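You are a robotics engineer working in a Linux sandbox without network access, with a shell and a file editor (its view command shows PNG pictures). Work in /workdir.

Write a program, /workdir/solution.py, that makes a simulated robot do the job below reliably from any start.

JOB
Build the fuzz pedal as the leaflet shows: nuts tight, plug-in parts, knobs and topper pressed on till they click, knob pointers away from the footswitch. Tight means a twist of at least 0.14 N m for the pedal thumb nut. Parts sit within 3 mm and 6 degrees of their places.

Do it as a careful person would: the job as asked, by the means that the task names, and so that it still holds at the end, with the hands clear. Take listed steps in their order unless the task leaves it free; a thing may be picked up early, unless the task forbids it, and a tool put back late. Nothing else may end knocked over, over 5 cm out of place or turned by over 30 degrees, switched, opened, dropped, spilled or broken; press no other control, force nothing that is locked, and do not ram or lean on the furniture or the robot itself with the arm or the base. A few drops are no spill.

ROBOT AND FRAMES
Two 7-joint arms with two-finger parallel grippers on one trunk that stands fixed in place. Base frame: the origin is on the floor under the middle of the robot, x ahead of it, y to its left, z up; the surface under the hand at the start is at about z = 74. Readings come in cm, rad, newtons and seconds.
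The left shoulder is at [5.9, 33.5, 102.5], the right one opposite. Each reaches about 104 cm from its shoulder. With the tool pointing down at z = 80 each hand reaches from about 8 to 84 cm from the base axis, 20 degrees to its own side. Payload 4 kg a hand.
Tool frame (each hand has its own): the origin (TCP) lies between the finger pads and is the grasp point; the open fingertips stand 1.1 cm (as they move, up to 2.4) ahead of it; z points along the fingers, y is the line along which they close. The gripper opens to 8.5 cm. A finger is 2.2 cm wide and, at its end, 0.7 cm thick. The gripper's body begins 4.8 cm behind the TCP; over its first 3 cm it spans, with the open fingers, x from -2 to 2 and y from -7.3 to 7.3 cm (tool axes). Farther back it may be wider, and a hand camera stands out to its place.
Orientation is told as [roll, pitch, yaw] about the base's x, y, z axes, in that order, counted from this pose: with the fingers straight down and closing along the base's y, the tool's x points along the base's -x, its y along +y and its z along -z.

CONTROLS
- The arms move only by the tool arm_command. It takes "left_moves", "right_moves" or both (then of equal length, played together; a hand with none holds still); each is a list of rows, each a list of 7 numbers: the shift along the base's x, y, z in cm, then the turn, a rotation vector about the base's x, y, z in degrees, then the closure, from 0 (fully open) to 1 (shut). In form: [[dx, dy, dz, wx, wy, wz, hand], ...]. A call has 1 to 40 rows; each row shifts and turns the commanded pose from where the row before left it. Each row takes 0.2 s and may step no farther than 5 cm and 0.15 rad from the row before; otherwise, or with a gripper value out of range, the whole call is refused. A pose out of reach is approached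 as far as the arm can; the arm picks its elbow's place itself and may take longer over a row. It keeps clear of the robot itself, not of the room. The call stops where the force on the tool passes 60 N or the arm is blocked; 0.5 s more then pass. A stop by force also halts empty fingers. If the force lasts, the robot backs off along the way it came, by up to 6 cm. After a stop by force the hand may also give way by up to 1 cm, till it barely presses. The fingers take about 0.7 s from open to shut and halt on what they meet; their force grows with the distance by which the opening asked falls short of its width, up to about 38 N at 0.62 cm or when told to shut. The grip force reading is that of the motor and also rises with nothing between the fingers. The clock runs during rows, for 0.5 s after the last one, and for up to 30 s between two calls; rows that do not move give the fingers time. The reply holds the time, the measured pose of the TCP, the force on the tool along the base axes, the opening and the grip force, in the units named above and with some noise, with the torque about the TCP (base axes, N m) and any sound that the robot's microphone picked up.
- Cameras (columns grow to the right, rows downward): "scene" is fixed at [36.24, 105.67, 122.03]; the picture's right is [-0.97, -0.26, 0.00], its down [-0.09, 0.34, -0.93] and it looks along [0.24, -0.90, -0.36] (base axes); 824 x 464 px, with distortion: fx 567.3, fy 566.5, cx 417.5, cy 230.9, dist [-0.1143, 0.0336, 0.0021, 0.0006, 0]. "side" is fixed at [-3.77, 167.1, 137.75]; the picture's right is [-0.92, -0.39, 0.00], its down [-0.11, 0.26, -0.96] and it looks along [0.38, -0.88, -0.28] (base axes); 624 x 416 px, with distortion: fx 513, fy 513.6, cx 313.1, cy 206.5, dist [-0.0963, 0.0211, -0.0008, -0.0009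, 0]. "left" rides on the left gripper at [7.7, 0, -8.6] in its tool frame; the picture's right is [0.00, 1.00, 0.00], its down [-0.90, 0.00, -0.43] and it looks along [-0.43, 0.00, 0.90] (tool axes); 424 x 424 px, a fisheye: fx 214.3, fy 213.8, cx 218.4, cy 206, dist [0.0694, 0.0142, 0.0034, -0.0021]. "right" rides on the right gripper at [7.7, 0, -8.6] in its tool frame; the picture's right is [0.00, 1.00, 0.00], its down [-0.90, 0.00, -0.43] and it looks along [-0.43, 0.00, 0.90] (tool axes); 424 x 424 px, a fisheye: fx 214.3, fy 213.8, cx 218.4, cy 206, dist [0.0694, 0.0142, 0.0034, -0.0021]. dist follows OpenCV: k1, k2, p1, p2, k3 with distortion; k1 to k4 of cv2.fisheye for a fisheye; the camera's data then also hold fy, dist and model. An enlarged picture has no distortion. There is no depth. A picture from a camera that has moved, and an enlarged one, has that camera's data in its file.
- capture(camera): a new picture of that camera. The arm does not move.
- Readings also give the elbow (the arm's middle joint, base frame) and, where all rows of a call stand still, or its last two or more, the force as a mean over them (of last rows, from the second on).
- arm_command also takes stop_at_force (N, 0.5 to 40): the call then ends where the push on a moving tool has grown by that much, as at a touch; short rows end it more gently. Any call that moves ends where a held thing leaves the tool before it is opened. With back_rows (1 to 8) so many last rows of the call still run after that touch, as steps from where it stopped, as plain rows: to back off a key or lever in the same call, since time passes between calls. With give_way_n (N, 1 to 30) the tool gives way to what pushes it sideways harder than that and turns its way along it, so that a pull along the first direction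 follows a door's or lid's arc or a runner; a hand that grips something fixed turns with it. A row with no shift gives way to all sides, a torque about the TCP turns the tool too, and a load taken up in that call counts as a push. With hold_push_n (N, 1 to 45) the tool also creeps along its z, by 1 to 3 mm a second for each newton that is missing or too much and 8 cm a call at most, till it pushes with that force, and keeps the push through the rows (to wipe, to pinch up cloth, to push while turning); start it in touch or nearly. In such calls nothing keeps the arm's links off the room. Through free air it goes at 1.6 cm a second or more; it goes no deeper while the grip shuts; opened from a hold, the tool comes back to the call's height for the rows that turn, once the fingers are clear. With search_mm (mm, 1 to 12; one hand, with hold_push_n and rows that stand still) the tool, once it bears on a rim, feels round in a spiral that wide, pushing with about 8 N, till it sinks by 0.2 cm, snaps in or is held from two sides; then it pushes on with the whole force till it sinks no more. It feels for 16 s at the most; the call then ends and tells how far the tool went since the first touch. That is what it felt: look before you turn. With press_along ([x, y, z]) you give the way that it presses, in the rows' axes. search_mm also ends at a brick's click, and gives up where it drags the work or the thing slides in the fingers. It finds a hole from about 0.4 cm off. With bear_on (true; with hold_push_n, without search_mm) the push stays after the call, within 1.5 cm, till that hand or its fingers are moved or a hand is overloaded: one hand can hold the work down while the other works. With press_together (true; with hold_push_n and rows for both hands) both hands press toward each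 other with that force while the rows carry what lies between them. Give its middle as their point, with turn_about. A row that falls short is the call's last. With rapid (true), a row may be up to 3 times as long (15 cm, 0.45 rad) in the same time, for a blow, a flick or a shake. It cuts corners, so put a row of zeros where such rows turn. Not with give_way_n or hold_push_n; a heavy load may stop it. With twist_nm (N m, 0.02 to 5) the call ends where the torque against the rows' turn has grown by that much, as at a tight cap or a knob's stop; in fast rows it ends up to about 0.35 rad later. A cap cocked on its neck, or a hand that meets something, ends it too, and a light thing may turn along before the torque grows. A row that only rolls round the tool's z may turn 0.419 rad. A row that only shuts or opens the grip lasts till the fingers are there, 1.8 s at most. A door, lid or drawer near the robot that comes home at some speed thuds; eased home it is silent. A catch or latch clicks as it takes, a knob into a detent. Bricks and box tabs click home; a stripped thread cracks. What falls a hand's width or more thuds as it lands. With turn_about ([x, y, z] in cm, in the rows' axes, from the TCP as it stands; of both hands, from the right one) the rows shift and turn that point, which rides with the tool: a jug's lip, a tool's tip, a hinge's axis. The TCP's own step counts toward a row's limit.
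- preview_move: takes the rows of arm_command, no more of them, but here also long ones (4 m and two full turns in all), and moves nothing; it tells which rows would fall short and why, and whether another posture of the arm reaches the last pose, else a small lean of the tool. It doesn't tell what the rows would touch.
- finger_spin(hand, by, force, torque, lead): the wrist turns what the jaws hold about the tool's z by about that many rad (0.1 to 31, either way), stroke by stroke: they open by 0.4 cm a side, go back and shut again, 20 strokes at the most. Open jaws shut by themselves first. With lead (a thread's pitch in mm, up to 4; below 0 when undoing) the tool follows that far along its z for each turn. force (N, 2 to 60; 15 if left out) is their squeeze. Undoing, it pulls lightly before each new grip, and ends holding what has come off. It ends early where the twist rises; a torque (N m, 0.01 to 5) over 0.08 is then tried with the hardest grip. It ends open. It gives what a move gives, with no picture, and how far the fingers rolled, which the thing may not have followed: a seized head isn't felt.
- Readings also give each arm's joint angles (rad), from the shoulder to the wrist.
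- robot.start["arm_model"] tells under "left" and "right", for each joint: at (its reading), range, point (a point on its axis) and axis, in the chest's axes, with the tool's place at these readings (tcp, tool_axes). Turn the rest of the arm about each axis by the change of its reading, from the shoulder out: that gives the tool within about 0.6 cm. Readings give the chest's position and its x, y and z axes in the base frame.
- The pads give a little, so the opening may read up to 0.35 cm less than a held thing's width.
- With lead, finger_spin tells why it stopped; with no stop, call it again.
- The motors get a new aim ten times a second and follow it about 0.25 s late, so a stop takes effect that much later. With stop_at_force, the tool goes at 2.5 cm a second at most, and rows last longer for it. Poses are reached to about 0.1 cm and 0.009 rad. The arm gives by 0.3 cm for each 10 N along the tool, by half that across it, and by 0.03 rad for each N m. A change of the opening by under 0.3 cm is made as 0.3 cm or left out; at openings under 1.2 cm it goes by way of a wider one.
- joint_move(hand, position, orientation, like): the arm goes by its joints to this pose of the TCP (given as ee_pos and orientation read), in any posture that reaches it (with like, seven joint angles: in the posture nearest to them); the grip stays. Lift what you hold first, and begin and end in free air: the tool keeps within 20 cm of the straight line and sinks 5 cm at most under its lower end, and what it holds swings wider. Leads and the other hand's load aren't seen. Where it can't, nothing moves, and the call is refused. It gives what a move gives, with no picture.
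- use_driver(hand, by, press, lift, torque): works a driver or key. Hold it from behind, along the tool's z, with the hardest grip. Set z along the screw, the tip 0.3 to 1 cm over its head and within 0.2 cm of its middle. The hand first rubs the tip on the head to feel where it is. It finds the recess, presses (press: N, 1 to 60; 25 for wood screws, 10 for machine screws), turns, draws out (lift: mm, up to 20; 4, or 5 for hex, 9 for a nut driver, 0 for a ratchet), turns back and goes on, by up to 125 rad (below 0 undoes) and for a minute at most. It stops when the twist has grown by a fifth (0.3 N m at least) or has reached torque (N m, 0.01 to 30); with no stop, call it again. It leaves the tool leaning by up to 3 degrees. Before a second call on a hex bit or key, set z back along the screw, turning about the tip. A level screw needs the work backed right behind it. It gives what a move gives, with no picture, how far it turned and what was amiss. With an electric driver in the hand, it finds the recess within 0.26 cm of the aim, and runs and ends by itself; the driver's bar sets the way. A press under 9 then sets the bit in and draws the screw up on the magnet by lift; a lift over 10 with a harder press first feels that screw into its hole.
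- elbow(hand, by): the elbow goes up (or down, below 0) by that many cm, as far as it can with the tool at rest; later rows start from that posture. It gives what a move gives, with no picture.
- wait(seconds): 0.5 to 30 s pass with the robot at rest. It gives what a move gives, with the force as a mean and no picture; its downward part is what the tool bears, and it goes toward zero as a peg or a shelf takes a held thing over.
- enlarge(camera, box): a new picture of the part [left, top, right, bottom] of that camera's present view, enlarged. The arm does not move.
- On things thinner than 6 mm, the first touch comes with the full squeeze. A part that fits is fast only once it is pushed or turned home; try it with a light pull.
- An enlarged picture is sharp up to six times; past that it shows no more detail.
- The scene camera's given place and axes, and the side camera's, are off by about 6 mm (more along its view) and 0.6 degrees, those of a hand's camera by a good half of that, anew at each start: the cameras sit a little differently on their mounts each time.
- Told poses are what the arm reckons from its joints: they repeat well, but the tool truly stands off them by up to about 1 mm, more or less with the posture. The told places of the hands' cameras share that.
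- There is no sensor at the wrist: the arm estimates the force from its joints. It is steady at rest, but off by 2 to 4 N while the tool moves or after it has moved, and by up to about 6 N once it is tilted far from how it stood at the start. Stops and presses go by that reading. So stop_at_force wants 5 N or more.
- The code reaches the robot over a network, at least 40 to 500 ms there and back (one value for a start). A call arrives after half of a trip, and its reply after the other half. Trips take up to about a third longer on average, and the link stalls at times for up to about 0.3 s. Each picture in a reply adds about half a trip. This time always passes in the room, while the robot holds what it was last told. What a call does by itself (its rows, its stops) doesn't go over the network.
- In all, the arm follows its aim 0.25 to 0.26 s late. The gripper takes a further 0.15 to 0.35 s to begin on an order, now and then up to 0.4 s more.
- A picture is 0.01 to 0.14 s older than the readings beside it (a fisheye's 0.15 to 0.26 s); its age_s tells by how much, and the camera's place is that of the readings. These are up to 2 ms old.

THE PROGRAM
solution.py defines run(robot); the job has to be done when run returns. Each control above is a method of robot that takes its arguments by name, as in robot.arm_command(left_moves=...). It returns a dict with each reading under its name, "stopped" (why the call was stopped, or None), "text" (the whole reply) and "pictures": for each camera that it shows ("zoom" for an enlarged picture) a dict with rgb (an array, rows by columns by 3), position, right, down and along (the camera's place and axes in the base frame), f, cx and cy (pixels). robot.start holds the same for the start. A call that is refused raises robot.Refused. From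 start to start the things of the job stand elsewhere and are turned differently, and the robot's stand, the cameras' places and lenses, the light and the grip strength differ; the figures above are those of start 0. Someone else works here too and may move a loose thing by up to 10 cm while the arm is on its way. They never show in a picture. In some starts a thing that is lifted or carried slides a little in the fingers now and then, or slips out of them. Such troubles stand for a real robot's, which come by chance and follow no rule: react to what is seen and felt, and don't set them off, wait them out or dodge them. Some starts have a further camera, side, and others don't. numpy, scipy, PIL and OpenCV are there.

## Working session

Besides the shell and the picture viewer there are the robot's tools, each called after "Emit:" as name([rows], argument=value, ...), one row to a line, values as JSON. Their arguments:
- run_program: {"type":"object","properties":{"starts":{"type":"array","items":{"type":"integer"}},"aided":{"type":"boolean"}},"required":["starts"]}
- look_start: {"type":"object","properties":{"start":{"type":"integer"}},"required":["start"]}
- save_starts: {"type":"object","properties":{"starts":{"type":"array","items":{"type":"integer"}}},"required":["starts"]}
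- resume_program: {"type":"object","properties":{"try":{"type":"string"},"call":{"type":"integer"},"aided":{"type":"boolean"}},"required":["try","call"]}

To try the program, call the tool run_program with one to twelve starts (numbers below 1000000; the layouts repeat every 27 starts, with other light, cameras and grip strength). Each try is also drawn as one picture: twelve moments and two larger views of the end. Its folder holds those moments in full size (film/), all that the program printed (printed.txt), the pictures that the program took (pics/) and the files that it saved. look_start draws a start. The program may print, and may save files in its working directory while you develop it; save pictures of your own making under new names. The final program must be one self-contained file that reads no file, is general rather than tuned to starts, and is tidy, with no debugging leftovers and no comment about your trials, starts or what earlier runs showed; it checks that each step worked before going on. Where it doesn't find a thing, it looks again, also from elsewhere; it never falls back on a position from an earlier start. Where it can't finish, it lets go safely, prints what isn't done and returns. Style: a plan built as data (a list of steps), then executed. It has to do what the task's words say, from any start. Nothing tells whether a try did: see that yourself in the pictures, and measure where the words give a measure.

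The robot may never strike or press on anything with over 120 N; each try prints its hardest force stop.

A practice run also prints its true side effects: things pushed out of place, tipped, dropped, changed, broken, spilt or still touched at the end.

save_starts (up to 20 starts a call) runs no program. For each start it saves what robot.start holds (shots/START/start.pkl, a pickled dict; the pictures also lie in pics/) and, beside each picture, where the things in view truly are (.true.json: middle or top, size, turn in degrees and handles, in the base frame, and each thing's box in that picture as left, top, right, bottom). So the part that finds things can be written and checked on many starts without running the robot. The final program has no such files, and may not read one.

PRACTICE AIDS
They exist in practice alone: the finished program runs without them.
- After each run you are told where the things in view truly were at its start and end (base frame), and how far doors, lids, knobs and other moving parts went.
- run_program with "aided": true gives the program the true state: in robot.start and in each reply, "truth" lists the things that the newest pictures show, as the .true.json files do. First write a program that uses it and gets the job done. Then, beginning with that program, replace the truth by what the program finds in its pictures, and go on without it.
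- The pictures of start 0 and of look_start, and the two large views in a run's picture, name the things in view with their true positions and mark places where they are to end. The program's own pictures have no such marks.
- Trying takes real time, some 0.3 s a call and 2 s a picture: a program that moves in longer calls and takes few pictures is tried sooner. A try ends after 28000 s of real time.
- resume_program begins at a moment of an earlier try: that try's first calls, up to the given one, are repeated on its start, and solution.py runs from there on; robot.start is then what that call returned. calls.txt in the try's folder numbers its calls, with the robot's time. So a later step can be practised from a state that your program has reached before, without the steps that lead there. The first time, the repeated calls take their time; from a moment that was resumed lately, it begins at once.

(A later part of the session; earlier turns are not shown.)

```bash
cd /workdir && ls && wc -l src/*.py && cat full.py && cat rec.py && cat build.py
```

```text
anch.pkl
build.py
cal
d1.py
d2.py
dv.py
e1.py
e2.py
e3.py
e4.py
e5.py
e6.py
ed1.py
ed2.py
explib.py
fin.py
full.py
fv.py
g.py
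inhand.pkl
inhand_fits.pkl
insp.pkl
kin.py
lg.py
lib.py
m1.py
m2.py
m3.py
m4.py
m5.py
mem.txt
mk.py
mkres.py
mounts.pkl
mx.py
o1.txt
o2.txt
off.py
pics
pr.py
r1.py
r2.py
rec.py
rect.py
ref.pkl
runs
shots
solution.py
src
src_024
src_025
src_027
start0
sv.py
t1.py
t10.py
t11.py
t12.py
t13.py
t14.py
t15.py
t16.py
t17.py
t18.py
t19.py
t2.py
t20.py
t21.py
t22.py
t23.py
t24.py
t25.py
t26.py
t27.py
t28.py
t29.py
t3.py
t30.py
t31.py
t32.py
t33.py
t34.py
t35.py
t36.py
t37.py
t38.py
t39.py
t4.py
t40.py
t41.py
t42.py
t43.py
t44.py
t45.py
t46.py
t47.py
t48.py
t49.py
t5.py
t50.py
t51.py
t52.py
t53.py
t54.py
t6.py
t7.py
t8.py
t9.py
tile.py
tl.py
truth.py
    97 src/p00_head.py
   145 src/p10_shapes.py
   171 src/p15_models.py
   177 src/p20_fit.py
   117 src/p22_recognise.py
   125 src/p24_survey.py
   272 src/p30_hands.py
   287 src/p40_bench.py
   280 src/p50_grasps.py
   173 src/p60_handler.py
   534 src/p70_builder.py
  2378 total
ATTEMPTS=5
SKIP={14,15,16}
def AFTER(b,i,step):
    if step.kind in KNOBS:
      with suppress(Trouble):
        hand=min(b.rig.hands,key=lambda h:gap(h.pose,b.seat_of(step)))
        hand.slide(shifted(hand.aim,2.5*Z),rest=3)
        def see():
            b.sight_pedal(hand);seat=b.seat_of(step)
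            view=b.bench.picture(hand,at(seat,step.kind.shape.skin),1.0,[step.kind])
            r=refit([view],step.kind.shape,seat,(0.15,0.35),(.4,.4,.1,.01,.01,.05))
            p=pointer_of([view],pose(r.pose[:3,3],seat[:3,:3]));dbg('POINTER',step.kind.name,None if p is None else round(p/DEG,1),'pedal',b.bench.pedal[:3,3],round(yaw_of(b.bench.pedal[:3,0])/DEG,1))
        see()
        if step.kind is RED_KNOB and b.bench.pedal[1,3]>-5:
            th=Thing(step.kind,b.seat_of(step));P=Planner(b.bench,th,[t for t in b.bench.things if t.kind is not step.kind])
            m=P.transfer(P.picks(th.pose),[th.pose]);hand=m.hand
            b.hover(th.pose,m);b.take_hold(th,m)
            hand.follow([turned(hand.aim,k*1.5*DEG*Z,th.place) for k in range(1,7)],2,twist_nm=0.15)
            dbg('TURNED torque',hand.reading('torque'))
            b.let_go(hand);hand.slide(shifted(hand.aim,2.5*Z),rest=3);see()
_spin=Builder.spin
def spin(self,hand,by,**k):
    if by>0 and not getattr(self,'broke',0) and self.bench.pedal[1,3]<-4:
        self.broke=1;_spin(self,hand,6,**k);self.let_go(hand);raise Trouble('TEST interruption')
    return _spin(self,hand,by,**k)
Builder.spin=spin
def run(robot):dev_run(robot,cap=4500)
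import pickle as _pickle, time as _time, sys as _s
np.set_printoptions(precision=3,suppress=True,linewidth=200)
class Enough(BaseException):pass
DEV=open('dev.txt','w')
def dbg(*a):
    print(*a,file=DEV);DEV.flush()
def near(r,h):
    p=np.array(r[h+'_ee_pos']);T=[t for t in r.get('truth') or [] if max(t['size'])<6 and np.linalg.norm(t['centre']-p)<3.6]
    if not T or r[h+'_gripper_force']<5:return ''
    t=min(T,key=lambda t:np.linalg.norm(t['centre']-p));return f"T{t['centre']}^{t['tilt']}".replace(' ','')
class Rec:
    """dev only: logs every call, and every view"""
    def __init__(s,robot,n0=0,cap=3000):
        s._r=robot;s.start=robot.start;s.cap=cap
        if 'arm_model' not in s.start or 'left' not in s.start.get('pictures',{}):
            base=_pickle.load(open(globals().get('BASE_PKL','/workdir/shots/0/start.pkl'),'rb'));s.start={**base,**robot.start,'pictures':base['pictures']}
        s.Refused=robot.Refused;s.n=n0;s.f=open('log.pkl','wb');s.last=robot.start;s.truth={};s.t0=_time.time()
        s._put('start',{},robot.start)
    def _put(s,name,k,r):
        q={a:b for a,b in r.items() if a!='pictures'}
        _pickle.dump((s.n,name,k,q),s.f);s.f.flush()
        s.last=r
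    def __getattr__(s,name):
        def f(**k):
            if _time.time()-s.t0>s.cap:raise Enough()
            r=getattr(s._r,name)(**k);s.n+=1;s._put(name,k,r)
            if name!='enlarge':
                h=k.get('hand') or ('left' if 'left_moves' in k else 'right')
                fr=_s._getframe(1);names=[]
                while fr and len(names)<3:
                    if fr.f_code.co_name not in('call','follow','slide','go_over','wrapped'):names.append(fr.f_code.co_name)
                    fr=fr.f_back
                snd=' '.join(l for l in r['text'].split('\n') if not l.startswith(('t:','left_','right_','chest','left joints','right joints','head pan','stops so far')))
                dbg(f"  {s.n} t{r['t']:.0f} {'<'.join(names[:2])} {h[0]}",np.array(r[h+'_ee_pos']),'F',np.array(r[h+'_force']),'w',r[h+'_opening'],near(r,h),snd.replace("the force on the tool changed by as much as was asked; the commanded pose now lies on the row's line, as far along as the tool got",'FORCE')[:300])
            return r
        return f
_views=open('views.pkl','wb')
_look=Hand.look
def _rlook(self,*a,**k):
    v=_look(self,*a,**k);r=self.rig.robot
    v.n=r.n;fr=_s._getframe(1)
    while fr.f_code.co_name in('picture','pictures'):fr=fr.f_back
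    _pickle.dump(dict(n=r.n,hand=self.name,tag=globals().get('TAG') or fr.f_code.co_name,camera=v.camera,tool=v.tool,opening=v.opening,f=v.f,cx=v.centre[0],cy=v.centre[1],truth=r.last.get('truth'),jpg=cv2.imencode('.png',v.rgb)[1]),_views);_views.flush()
    return v
Hand.look=_rlook
KIND={k.name:k for k in SMALL_KINDS+list(PLATES)+[RESTS]}
_fits=open('fits.pkl','wb');_fit=refit
def refit(views,shape,T,*a,**k):
    r=_fit(views,shape,T,*a,**k);who=_s._getframe(1).f_code.co_name
    if who in WATCH:
        name=[n for n,kk in KIND.items() if kk.shape is shape]+['S:'+kk.name for kk,sh in SIGHTS.items() if sh is shape]+['T:'+kk.name for kk,sh in TIPS.items() if sh is shape]+['?']
        _pickle.dump(dict(n=[v.n for v in views],who=who,shape=name[0],T0=T,T=r.pose,score=r.score,tool=who=='look_at_load'),_fits);_fits.flush()
        dbg(f'  {views[-1].n} fit {who} {name[0]} {r.score:.2f} n{r.points} d',r.pose[:3,3]-T[:3,3],'r',(rotvec(r.pose[:3,:3]@T[:3,:3].T)/DEG).round(1),'at',r.pose[:3,3])
    return r
WATCH={'confirm','look_at_load','sight_pedal','look_at_seat','sight_seat'}
_rec=recognise
def recognise(views,place,kinds):
    t=_time.process_time();f=_rec(views,place,kinds)
    dbg(f'  {views[0].n} rec {place[:2].round(1)} '+' '.join('%s %.2f t%d;'%(k.name,r.score,angle(r.pose[:3,2],Z)/DEG) for k,r in f[:2])+' %.1fs'%(_time.process_time()-t))
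    return f
def tilt_of(R):return round(np.arcsin(R[2,0])/DEG)
def az_of(R):return round(yaw_of(np.cross(R[:,1],Z)*-1)/DEG)
def desc(m,T):
    a=(T@inv(m.held))[:3,:3];b=(m.target@inv(m.held))[:3,:3];g=at(m.held,m.grip.middle)
    return f'{m.hand.name[0]} c{m.cost:.1f} {az_of(a)}/{tilt_of(a)}>{az_of(b)}/{tilt_of(b)} ({g[0]:.2f},{tip_of(m.grip.width)-g[2]:.2f}) w{m.grip.width:.2f}'
_pick=Handler.pick_up
def _rpick(self,thing,move):
    dbg('PICK',thing.kind.name,thing.place,'t%.0f'%(angle(thing.pose[:3,2],Z)/DEG),desc(move,thing.pose),'->',move.target[:3,3],'t%.0f'%(angle(move.target[:3,2],Z)/DEG))
    return _pick(self,thing,move)
Handler.pick_up=_rpick
def save_state(b,i):
    B=b.bench
    _pickle.dump(dict(n=b.rig.robot.n,i=i,mounts=[h.mount for h in b.rig.hands],aims=[h.aim for h in b.rig.hands],closures=[h.closure for h in b.rig.hands],mat=B.mat.pose,pedal=B.pedal,built=[(k.name,T) for k,T in B.built],
        loose=[(t.kind.name,t.pose,t.aligned) for t in B.loose],fixtures=[(t.kind.name,t.pose) for t in B.fixtures],clutter=B.clutter.astype(np.float16),
        extra={k:v for k,v in vars(b).items() if k in('pedal_home','last_seen')}),open(f'state{i}.pkl','wb'))
    dbg(f'STATE {i} call {b.rig.robot.n} real {_time.time()-b.rig.robot.t0:.0f} cpu {_time.process_time():.0f}')
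def load_state(b,f):
    S=_pickle.load(open(f,'rb'));B=b.bench
    for k,h in enumerate(b.rig.hands):
        h.mount=S['mounts'][k]
        if 'aims' in S:h.aim=S['aims'][k];h.closure=S['closures'][k]
    B.mat.pose=S['mat'];B.pedal=S['pedal'];B.clutter=S['clutter'].astype(np.float32)
    B.loose=[Thing(KIND[n],T,a) for n,T,a in S['loose']];B.fixtures=[Thing(KIND[n],T) for n,T in S['fixtures']]
    if 'built' in S:B.built=[(KIND[n],T) for n,T in S['built']]
    vars(b).update(S.get('extra',{}));B.ready={t.kind:shifted(t.pose,.15*Z) for t in B.loose if t.kind in PLATES}
    return S
def tru(rig,*names):
    for t in rig.readings.get('truth') or []:
        if any(n in t['name'] for n in names) and t['centre'][2]>76.3:dbg('   T',t['name'],t['centre'],t['yaw'],t['tilt'])

_print=print
def print(*a,**k):
    _print(*a,**k)
    if 'file' not in k:_print('!!',*a,file=DEV,flush=True)
def dev_run(robot,first=0,last=99,state=None,n0=0,cap=5000):
    _pickle.dump(robot.start,open('start.pkl','wb'))
    b=Builder(Rig(Rec(robot,n0,cap)))
    if state:load_state(b,state);b.bench.astray=False
    try:
        for i,step in list(enumerate(PLAN))[first:last]:
            if i in globals().get('SKIP',()):continue
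            dbg('== step',i,step)
            ok=b.perform(step,PLAN[i+1:])
            if step.kind:tru(b.rig,'base',step.kind.name.split()[-1])
            save_state(b,i+1)
            if not ok:
                print('FAILED',i,step)
                if step.kind in PLATES or step.kind is SPACER or step.kind is None:break
            if globals().get('AFTER'):AFTER(b,i,step)
        else:print('built')
        b.withdraw()
    except Enough:print('TIME CAP')
    return b
_tk=Bench.take_stock
def _rtk(self,w):
    _tk(self,w);dbg('STOCK call',self.rig.robot.n,'lacking',[k.name for k in self.lacking(w,[*SMALL_KINDS,*PLATES])])
    save_state(type('B',(),dict(bench=self,rig=self.rig))(),'S%d'%self.rig.robot.n)
Bench.take_stock=_rtk

_pointer=pointer_of
def pointer_of(views,T):
    r=_pointer(views,T);who=_s._getframe(1).f_code.co_name
    if who in('look_at_seat','look_at_load','AFTER'):dbg(f'  {views[-1].n} pointer {who}',None if r is None else round(r/DEG,1))
    return r
import glob,sys,os
def text(extra=None):
    t=''.join(open(f).read() for f in sorted(glob.glob('/workdir/src/p*.py')))
    return t
if __name__=='__main__':
    t=text()
    open('/workdir/lib.py','w').write(t)
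    if len(sys.argv)>1:
        for a in sys.argv[1:]:
            if a!='final': t+='\n\n'+open(a).read()
        open('/workdir/solution.py','w').write(t.rstrip()+'\n')
```

```bash
cd /workdir && cat src/p00_head.py src/p10_shapes.py src/p15_models.py
```

```text
"""Builds the fuzz pedal of the leaflet with two arms and their hand cameras.

Lengths are in cm and angles in rad. A pose is a 4 x 4 matrix. A part's own z points up as it
sits in the pedal; the pedal's own x points from the footswitch to the knobs.
"""
import itertools
from contextlib import suppress
from dataclasses import dataclass
from functools import cache, cached_property

import cv2
import numpy as np
from scipy import ndimage
from scipy.spatial.transform import Rotation

X, Y, Z = np.eye(3)
DEG = np.pi / 180


# ---------------------------------------------------------------------------- poses

def unit(v):
    v = np.asarray(v, float)
    return v / np.maximum(np.linalg.norm(v, axis=-1, keepdims=True), 1e-9)


def rot(vector):
    return cv2.Rodrigues(np.asarray(vector, float))[0]


def rotvec(matrix):
    return Rotation.from_matrix(matrix[:3, :3]).as_rotvec()


def pose(position=(0, 0, 0), axes=None):
    out = np.eye(4)
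    out[:3, 3] = position
    if axes is not None:
        out[:3, :3] = axes
    return out


def inv(T):
    return pose(-T[:3, :3].T @ T[:3, 3], T[:3, :3].T)


def at(T, points):
    return np.asarray(points, float) @ T[:3, :3].T + T[:3, 3]


def shifted(T, shift):
    return pose(T[:3, 3] + shift, T[:3, :3])


def turned(T, vector, about):
    R = rot(vector)
    return pose(about + R @ (T[:3, 3] - about), R @ T[:3, :3])


def angle(a, b):
    return float(np.arccos(np.clip(unit(a) @ unit(b), -1, 1)))


def turn_between(a, b):
    """The shortest turn that takes direction a to direction b, as a rotation vector."""
    axis = np.cross(a, b)
    if np.linalg.norm(axis) < 1e-8:
        axis = np.cross(a, X if abs(unit(a)[0]) < 0.9 else Y)
    return unit(axis) * angle(a, b)


def heading(yaw):
    return np.array([np.cos(yaw), np.sin(yaw), 0.0])


def yaw_of(v):
    return float(np.arctan2(v[1], v[0]))


def wrap(a):
    return (a + np.pi) % (2 * np.pi) - np.pi


def flat(v):
    return np.array([v[0], v[1], 0.0])


def level(T):
    return pose(T[:3, 3], rot(turn_between(T[:3, 2], Z)) @ T[:3, :3])


def gap(a, b):
    return float(np.linalg.norm(a[:3, 3] - b[:3, 3]))


def swivel(a, b):
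    return float(np.linalg.norm(rotvec(inv(a) @ b)))

# ---------------------------------------------------------------------------- shapes

class Ring:
    """A circle on a face that looks up (side 1) or down (side -1)."""

    def __init__(self, radius, z, xy=(0, 0), side=1):
        self.radius, self.middle, self.side = radius, np.array([*xy, z], float), side

    def edges(self, eye, step):
        if (eye[2] - self.middle[2]) * self.side < 0.1 * np.linalg.norm(eye - self.middle):
            return []
        out, along = circle(self.radius, step)
        return [(self.middle + self.radius * out, along)]


class Stroke:
    """A straight line on a face with the given normal, or seen from all sides."""

    def __init__(self, a, b, normal=None):
        self.a, self.b, self.normal = np.array(a, float), np.array(b, float), normal

    def edges(self, eye, step):
        if self.normal is not None and unit(eye - self.a) @ self.normal < 0.1:
            return []
        return [line(self.a, self.b, step)]


class Cone:
    """An upright cylinder or blunt cone; rims tells which of (lower, upper) rim make an edge."""

    def __init__(self, radius, z0, z1, xy=(0, 0), top=None, rims=(True, True), sides=True):
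        self.radii = (radius, radius if top is None else top)
        self.z, self.xy, self.rims, self.sides = (z0, z1), np.array([*xy, 0.0]), rims, sides

    def edges(self, eye, step):
        rel = eye - self.xy
        slope = (self.radii[0] - self.radii[1]) / (self.z[1] - self.z[0])
        reach = self.radii[0] - slope * (rel[2] - self.z[0])
        found = []
        for radius, z, side, wanted in zip(self.radii, self.z, (-1, 1), self.rims):
            if wanted:
                out, along = circle(radius, step)
                seen = (out @ rel > reach) | ((rel[2] - z) * side > 0)
                found.append((self.xy + radius * out[seen] + z * Z, along[seen]))
        if self.sides and np.hypot(*rel[:2]) > abs(reach):
            for sign in (-1, 1):
                out = heading(yaw_of(rel) + sign * np.arccos(reach / np.hypot(*rel[:2])))
                found.append(line(*(self.xy + r * out + z * Z for r, z in zip(self.radii, self.z)), step))
        return found

    def hides(self, points, eye, grow):
        p, d = points - self.xy, eye - points
        radius = (max(self.radii) if grow > 0 else min(self.radii)) + grow
        a = np.maximum((d[:, :2] ** 2).sum(1), 1e-9)
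        mid = -(p[:, :2] * d[:, :2]).sum(1) / a
        square = mid ** 2 - ((p[:, :2] ** 2).sum(1) - radius ** 2) / a
        half = np.sqrt(np.maximum(square, 0))
        t = (np.array([[self.z[0] - grow], [self.z[1] + grow]]) - p[:, 2]) / (d[:, 2] + 1e-9)
        return np.maximum(np.maximum(mid - half, t.min(0)), 0) < np.minimum(np.minimum(mid + half, t.max(0)), 1)

    def skin(self, step):
        rows = []
        for s in np.linspace(0, 1, int((self.z[1] - self.z[0]) / step) + 2):
            radius = self.radii[0] + s * (self.radii[1] - self.radii[0])
            rows.append(self.xy + radius * circle(radius, step)[0] + (self.z[0] + s * (self.z[1] - self.z[0])) * Z)
        return np.concatenate(rows + [[self.xy + z * Z for z in self.z]])


class Box:
    """A block along the axes; skip names the faces (axis, end) whose edges are not looked for."""

    def __init__(self, xs, ys, zs, skip=()):
        self.ends = np.sort(np.array([xs, ys, zs], float), axis=1).T
        self.skip = skip

    def edges(self, eye, step):
        facing = [eye < self.ends[0], eye > self.ends[1]]
        found = []
        for (i, j), a, b in itertools.product([(0, 1), (0, 2), (1, 2)], (0, 1), (0, 1)):
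            if (facing[a][i] or facing[b][j]) and (i, a) not in self.skip and (j, b) not in self.skip:
                ends = self.ends.copy()
                ends[:, i], ends[:, j] = self.ends[a, i], self.ends[b, j]
                found.append(line(*ends, step))
        return found

    def hides(self, points, eye, grow):
        t = ((self.ends + [[-grow], [grow]])[:, None] - points) / (eye - points + 1e-9)
        return np.maximum(t.min(0).max(1), 0) < np.minimum(t.max(0).min(1), 1)

    def skin(self, step):
        grids = [np.linspace(a, b, int((b - a) / step) + 2) for a, b in self.ends.T]
        points = np.stack(np.meshgrid(*grids), -1).reshape(-1, 3)
        return points[np.isclose(points[:, None], self.ends).any((1, 2))]


def circle(radius, step):
    a = np.linspace(0, 2 * np.pi, max(10, int(2 * np.pi * radius / step)), endpoint=False)
    return np.stack([np.cos(a), np.sin(a), 0 * a], 1), np.stack([-np.sin(a), np.cos(a), 0 * a], 1)


def line(a, b, step):
    length = np.linalg.norm(b - a)
    count = max(1, int(length / max(step, np.sqrt(length * step) / 4)))
    s = (np.arange(count) + 0.5) / count
    return a + s[:, None] * (b - a), np.tile((b - a) / length, (count, 1))


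class Shape:
    """Solids that have edges and hide things, marks that only have edges, and plain bulk.

    Hints are edges whose place is known only roughly.
    """

    def __init__(self, solids=(), marks=(), bulk=(), hints=(), step=0.1):
        self.drawn, self.solid, self.hints, self.step = [*solids, *marks], [*solids, *bulk], list(hints), step

    @cached_property
    def skin(self):
        return np.concatenate([solid.skin(0.35) for solid in self.solid])

    @cached_property
    def corners(self):
        """For each solid, points whose hull it is."""
        return [solid.skin(0.3 if isinstance(solid, Cone) else 99) for solid in self.solid]

    @cached_property
    def radius(self):
        return float(np.linalg.norm(self.skin, axis=1).max())

    def hides(self, points, eye, grow):
        hidden = np.zeros(len(points), bool)
        for solid in self.solid:
            hidden |= solid.hides(points, eye, grow)
        return hidden

    def edges(self, eye, rough=False):
        items, step = (self.drawn + self.hints, 2 * self.step) if rough else (self.drawn, self.step)
        found = [e for item in items for e in item.edges(eye, step)]
        if not found:
            return np.zeros((0, 3)), np.zeros((0, 3))
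        points, along = (np.concatenate(column) for column in zip(*found))
        seen = ~self.hides(points, eye, -0.015)
        return points[seen], along[seen]


# ---------------------------------------------------------------------------- the gripper

PAD_HALF = 1.1
FULL_OPENING = 8.53


def tip_of(opening):
    """How far the fingertips stand ahead of the TCP; they swing on links 5.75 cm long."""
    return float(np.sqrt(5.75 ** 2 - (opening / 2 - 0.57) ** 2) - 3.3)


def gripper_boxes(opening):
    tip, inner = tip_of(opening), opening / 2
    boxes = [Box((-2, 2), (-4.2, 4.2), (-4.8, -10)), Box((-3.8, 3.8), (-3.8, 3.8), (-9.8, -20)),
             Box((-5.6, -3), (-1.7, 1.7), (-8, -12.2)), Box((6, 8.8), (-1.4, 1.4), (-8.4, -12)),
             Box((3, 9.8), (-1.4, 1.4), (-9.6, -13)), Box((0, 7.7), (-4.6, 4.6), (-13.8, -17)),
             Box((-4.8, 4.8), (-4.8, 4.8), (-20, -36))]
    for s in (-1, 1):
        boxes += [Box((-PAD_HALF, PAD_HALF), (s * inner, s * (inner + 0.68)), (tip, tip - 3.8)),
                  Box((-0.85, 0.85), (s * (inner + 0.6), s * (inner + 1.35)), (tip - 0.65, tip - 3.8)),
                  Box((-1.4, 1.4), (s * (inner + 0.1), s * (inner + 2.2)), (tip - 3.7, tip - 5)),
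                  Box((-1.7, 1.7), (s * (inner + 0.1), s * (inner + 3.5)), (tip - 4.4, tip - 6.5)),
                  Box((-2, 2), (s * min(inner + 0.05, 1.5), s * (6.4 + opening / 8)), (tip - 6, -10))]
    return boxes


def gripper_shape(opening):
    shape = Shape()
    shape.solid = gripper_boxes(opening)[7:] + gripper_boxes(opening)[:1]
    return shape


def pad_marks(opening):
    """The lines of the two finger pads that the hand's camera sees."""
    tip, marks = tip_of(opening), []
    for s in (-1, 1):
        y = s * opening / 2
        marks += [Stroke((x, y + s * d, tip - 3.6), (x, y + s * d, tip - 0.7)) for x, d in ((1.1, 0.149), (1.1, 0.657), (-1.1, 0))]
        marks += [Stroke((1.1, y + s * 0.25, tip - 3.747), (1.1, y + s * 0.6, tip - 3.747)),
                  Stroke((1, y + s * 0.05, tip - 0.194), (1, y + s * 0.55, tip - 0.194))]
    return Shape(marks=marks, step=0.015)


# ---------------------------------------------------------------------------- the parts

POSTS = [(7, 5), (7, -5), (-7, 5), (-7, -5)]
POTS = [(3.6, 3.4), (3.6, 0), (3.6, -3.4)]
SOCKETS = [(0.6, 4.2), (0.6, -4.2)]
MODULE_SOCKET, CRADLE, FOOTSWITCH = (0.6, 0), (-2.6, 0), (-5.8, 0)
BOARD_TOP, FACE_TOP, POST_TOP = 1.36, 4.2, 5.3
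UNDERSIDE = [(2, 0)]


@dataclass(eq=False)
class Kind:
    """A sort of part. same lists the half turns that leave it as it was; round ones also spin freely."""
    name: str
    shape: Shape
    colours: tuple
    same: tuple = ()
    round: bool = False

    @cached_property
    def hull(self):
        """Points all over the part, its pins or legs included."""
        return np.concatenate([self.shape.skin] + PRONGS.get(self, []))


def spacer_shape():
    return Shape([Cone(0.7, -0.6, 0.6)], [Ring(0.3, 0.6), Ring(0.3, -0.6, side=-1)])


def nut_shape():
    return Shape([Cone(1.035, -0.3, 0.6), Cone(0.645, -0.6, -0.3, rims=(True, False))],
                 [Ring(0.28, 0.6), Ring(0.28, -0.6, side=-1)])


def transistor_shape():
    legs = [Stroke((*xy, -0.68), (*xy, -1.08)) for xy in 0.2 * circle(0.2, 1)[0][::2, :2]]
    return Shape([Cone(0.45, -0.49, 0.575, rims=(False, True)), Cone(0.51, -0.6, -0.49, sides=False)],
                 hints=legs, step=0.06)


def module_shape():
    pins = [Stroke((0, y + side, -0.7), (0, y + side, -1.12)) for y in np.linspace(-0.7, 0.7, 6) for side in (-0.06, 0.06)]
    return Shape([Box((-0.59, 0.59), (-1.09, 1.09), (-0.64, 0.64))], hints=pins, step=0.08)


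def battery_shape():
    band = []
    for y, s in itertools.product((-0.65, 0.65), (-1, 1)):
        band += [Stroke((-1.2, y, s * 0.85), (1.2, y, s * 0.85), s * Z), Stroke((s * 1.3, y, -0.75), (s * 1.3, y, 0.75), s * X)]
    return Shape([Box((-1.265, 1.265), (-2.37, 2.37), (-0.815, 0.815))], band)


def knob_shape():
    return Shape([Cone(1.08, -0.9, 0.88, top=0.97)], [Ring(0.33, -0.9, side=-1)])


def base_shape():
    posts = [Cone(0.24, 0.3, 5.15, xy, rims=(False, False)) for xy in POSTS]
    return Shape([Box((-8.5, 8.5), (-6.5, 6.5), (-0.3, 0), UNDERSIDE)] + posts,
                 bulk=[Cone(0.2, 5.1, POST_TOP, xy) for xy in POSTS], step=0.12)


def board_shape():
    (m, _), (c, _), (f, _), z = MODULE_SOCKET, CRADLE, FOOTSWITCH, BOARD_TOP
    solids = [Box((-8.1, 8.1), (-6.1, 6.1), (z - 0.16, z), UNDERSIDE), Box((f - 0.9, f + 0.9), (-0.9, 0.9), (z, z + 1.8)),
              Box((m - 0.6, m + 0.6), (-1.1, 1.1), (z, z + 0.6), UNDERSIDE),
              Cone(0.5, z + 3.4, z + 4.4, FOOTSWITCH, rims=(False, False))]
    solids += [Cone(0.6, z, z + 0.6, xy, rims=(False, True), sides=False) for xy in SOCKETS]
    solids += [Cone(0.85, z, z + 1.3, xy, rims=(False, True), sides=False) for xy in POTS]
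    solids += [Cone(0.3, z + 3.1, z + 4.15, xy, rims=(False, False)) for xy in POTS]
    marks = [Ring(0.3, z, xy) for xy in POSTS] + [Ring(0.3, z + 0.6, xy) for xy in SOCKETS]
    bulk = [Cone(0.35, z + 1.3, z + 3.1, xy) for xy in POTS] + [Cone(0.6, z + 1.8, z + 3.4, FOOTSWITCH)]
    for s in (-1, 1):
        bulk += [Box((c - 1.6, c + 1.6), (s * 2.5, s * 2.7), (z, z + 0.6))]
        bulk += [Box((c + t * 1.4, c + t * 1.6), (s * 0.8, s * 2.7), (z, z + 0.6)) for t in (-1, 1)]
    return Shape(solids, marks, bulk, step=0.12)


def frame_shape():
    walls, marks = [], []
    for s in (-1, 1):
        walls += [Box((-8.5, 8.5), (s * 6.25, s * 6.5), (0, 4)), Box((s * 8.25, s * 8.5), (-6.5, 6.5), (0, 4)),
                  Box((-1.8, 1.8), (s * 6.5, s * 6.75), (1.3, 2.7))]
        for x, y, z, inward in ((8.5, 6.5, 4, 0), (8.25, 6.25, 4, 0), (8.5, 6.5, 0, -1), (8.25, 6.25, 0, 1)):
            marks += [Stroke((-x, s * y, z), (x, s * y, z), -s * inward * Y if inward else Z),
                      Stroke((s * x, -y, z), (s * x, y, z), -s * inward * X if inward else Z)]
    return Shape(marks=marks, bulk=walls, step=0.12)


def face_shape():
    z = FACE_TOP
    holes = [Ring(0.3, z, xy) for xy in POSTS] + [Ring(0.45, z, xy) for xy in POTS] + [Ring(0.7, z, FOOTSWITCH)]
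    handle = [Box((0.15, 0.85), (-3.8, 3.8), (z + 1.7, z + 2.4))] + [Cone(0.35, z, z + 1.7, (0.5, y)) for y in (-3.5, 3.5)]
    return Shape([Box((-8.5, 8.5), (-6.5, 6.5), (z - 0.2, z), UNDERSIDE)], holes, handle, step=0.12)


SPACER = Kind("spacer", spacer_shape(), ("pale",), (X,), True)
NUT = Kind("thumb nut", nut_shape(), ("gold",), (), True)
TRANSISTOR = Kind("transistor", transistor_shape(), (), (), True)
MODULE = Kind("module", module_shape(), ("red",), (Z,))
BATTERY = Kind("battery", battery_shape(), ("gold", "dark"), (X, Y, Z))
TOPPER = Kind("topper", Shape([Cone(1.25, -0.6, 0.6, top=1.12)], [Ring(0.54, -0.6, side=-1)]), (), (), True)
BLACK_KNOB, TEAL_KNOB, RED_KNOB = (Kind(f"{name} knob", knob_shape(), (colour,), (), True)
                                   for name, colour in (("black", "dark"), ("teal", "teal"), ("red", "red")))
BASE = Kind("base", base_shape(), ("dark",), (Z,))
BOARD = Kind("circuit board", board_shape(), ("green",))
FRAME = Kind("wall frame", frame_shape(), ("orange",), (Z,))
FACE = Kind("face plate", face_shape(), ("pale",))
HOLDER = Kind("holder", Shape([Box((-1.5, 1.5), (-6.3, 6.3), (0, 0.8), UNDERSIDE)], step=0.12), ("dark",), (Z,))
RESTS = Kind("rests", Shape(bulk=[Box((-8.6, 8.6), (-4.2, 4.2), (0, 0.95))]), ())
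MAT = Kind("mat", Shape(bulk=[Box((-16, 16), (-38, 38), (-1.1, 0))]), ("blue",))
KNOBS = [BLACK_KNOB, TEAL_KNOB, RED_KNOB]
SMALL_KINDS = [SPACER, NUT, *KNOBS, TOPPER, TRANSISTOR, MODULE, BATTERY]

# The big parts: half their length and width, and the height of their origin over the mat as they lie ready.
PLATES = {BASE: ((8.5, 6.5), 1.08), BOARD: ((8.1, 6.1), 1.07 - BOARD_TOP), FRAME: ((8.5, 6.5), 0.0),
          FACE: ((8.5, 6.5), 1.2 - FACE_TOP), HOLDER: ((1.5, 6.3), 0.0)}
SLABS = {BASE: 0.0, BOARD: BOARD_TOP, FACE: FACE_TOP}

# For round parts: the width, and the stretch of the axis along which the pads touch.
BARRELS = {SPACER: (1.4, -0.6, 0.6), NUT: (2.07, -0.3, 0.6), TRANSISTOR: (0.95, -0.5, 0.57), TOPPER: (2.45, -0.6, 0.6),
           **{knob: (2.12, -0.9, 0.88) for knob in KNOBS}}

BORE = Shape(marks=[mark for mark in NUT.shape.drawn if isinstance(mark, Ring)], bulk=NUT.shape.solid, step=0.04)

# Pins and legs, as corner points.
PRONGS = {TRANSISTOR: [Cone(0.27, -1.1, -0.6).skin(0.3)], MODULE: [Box((-0.2, 0.2), (-0.78, 0.78), (-1.15, -0.64)).skin(0.3)]}
```

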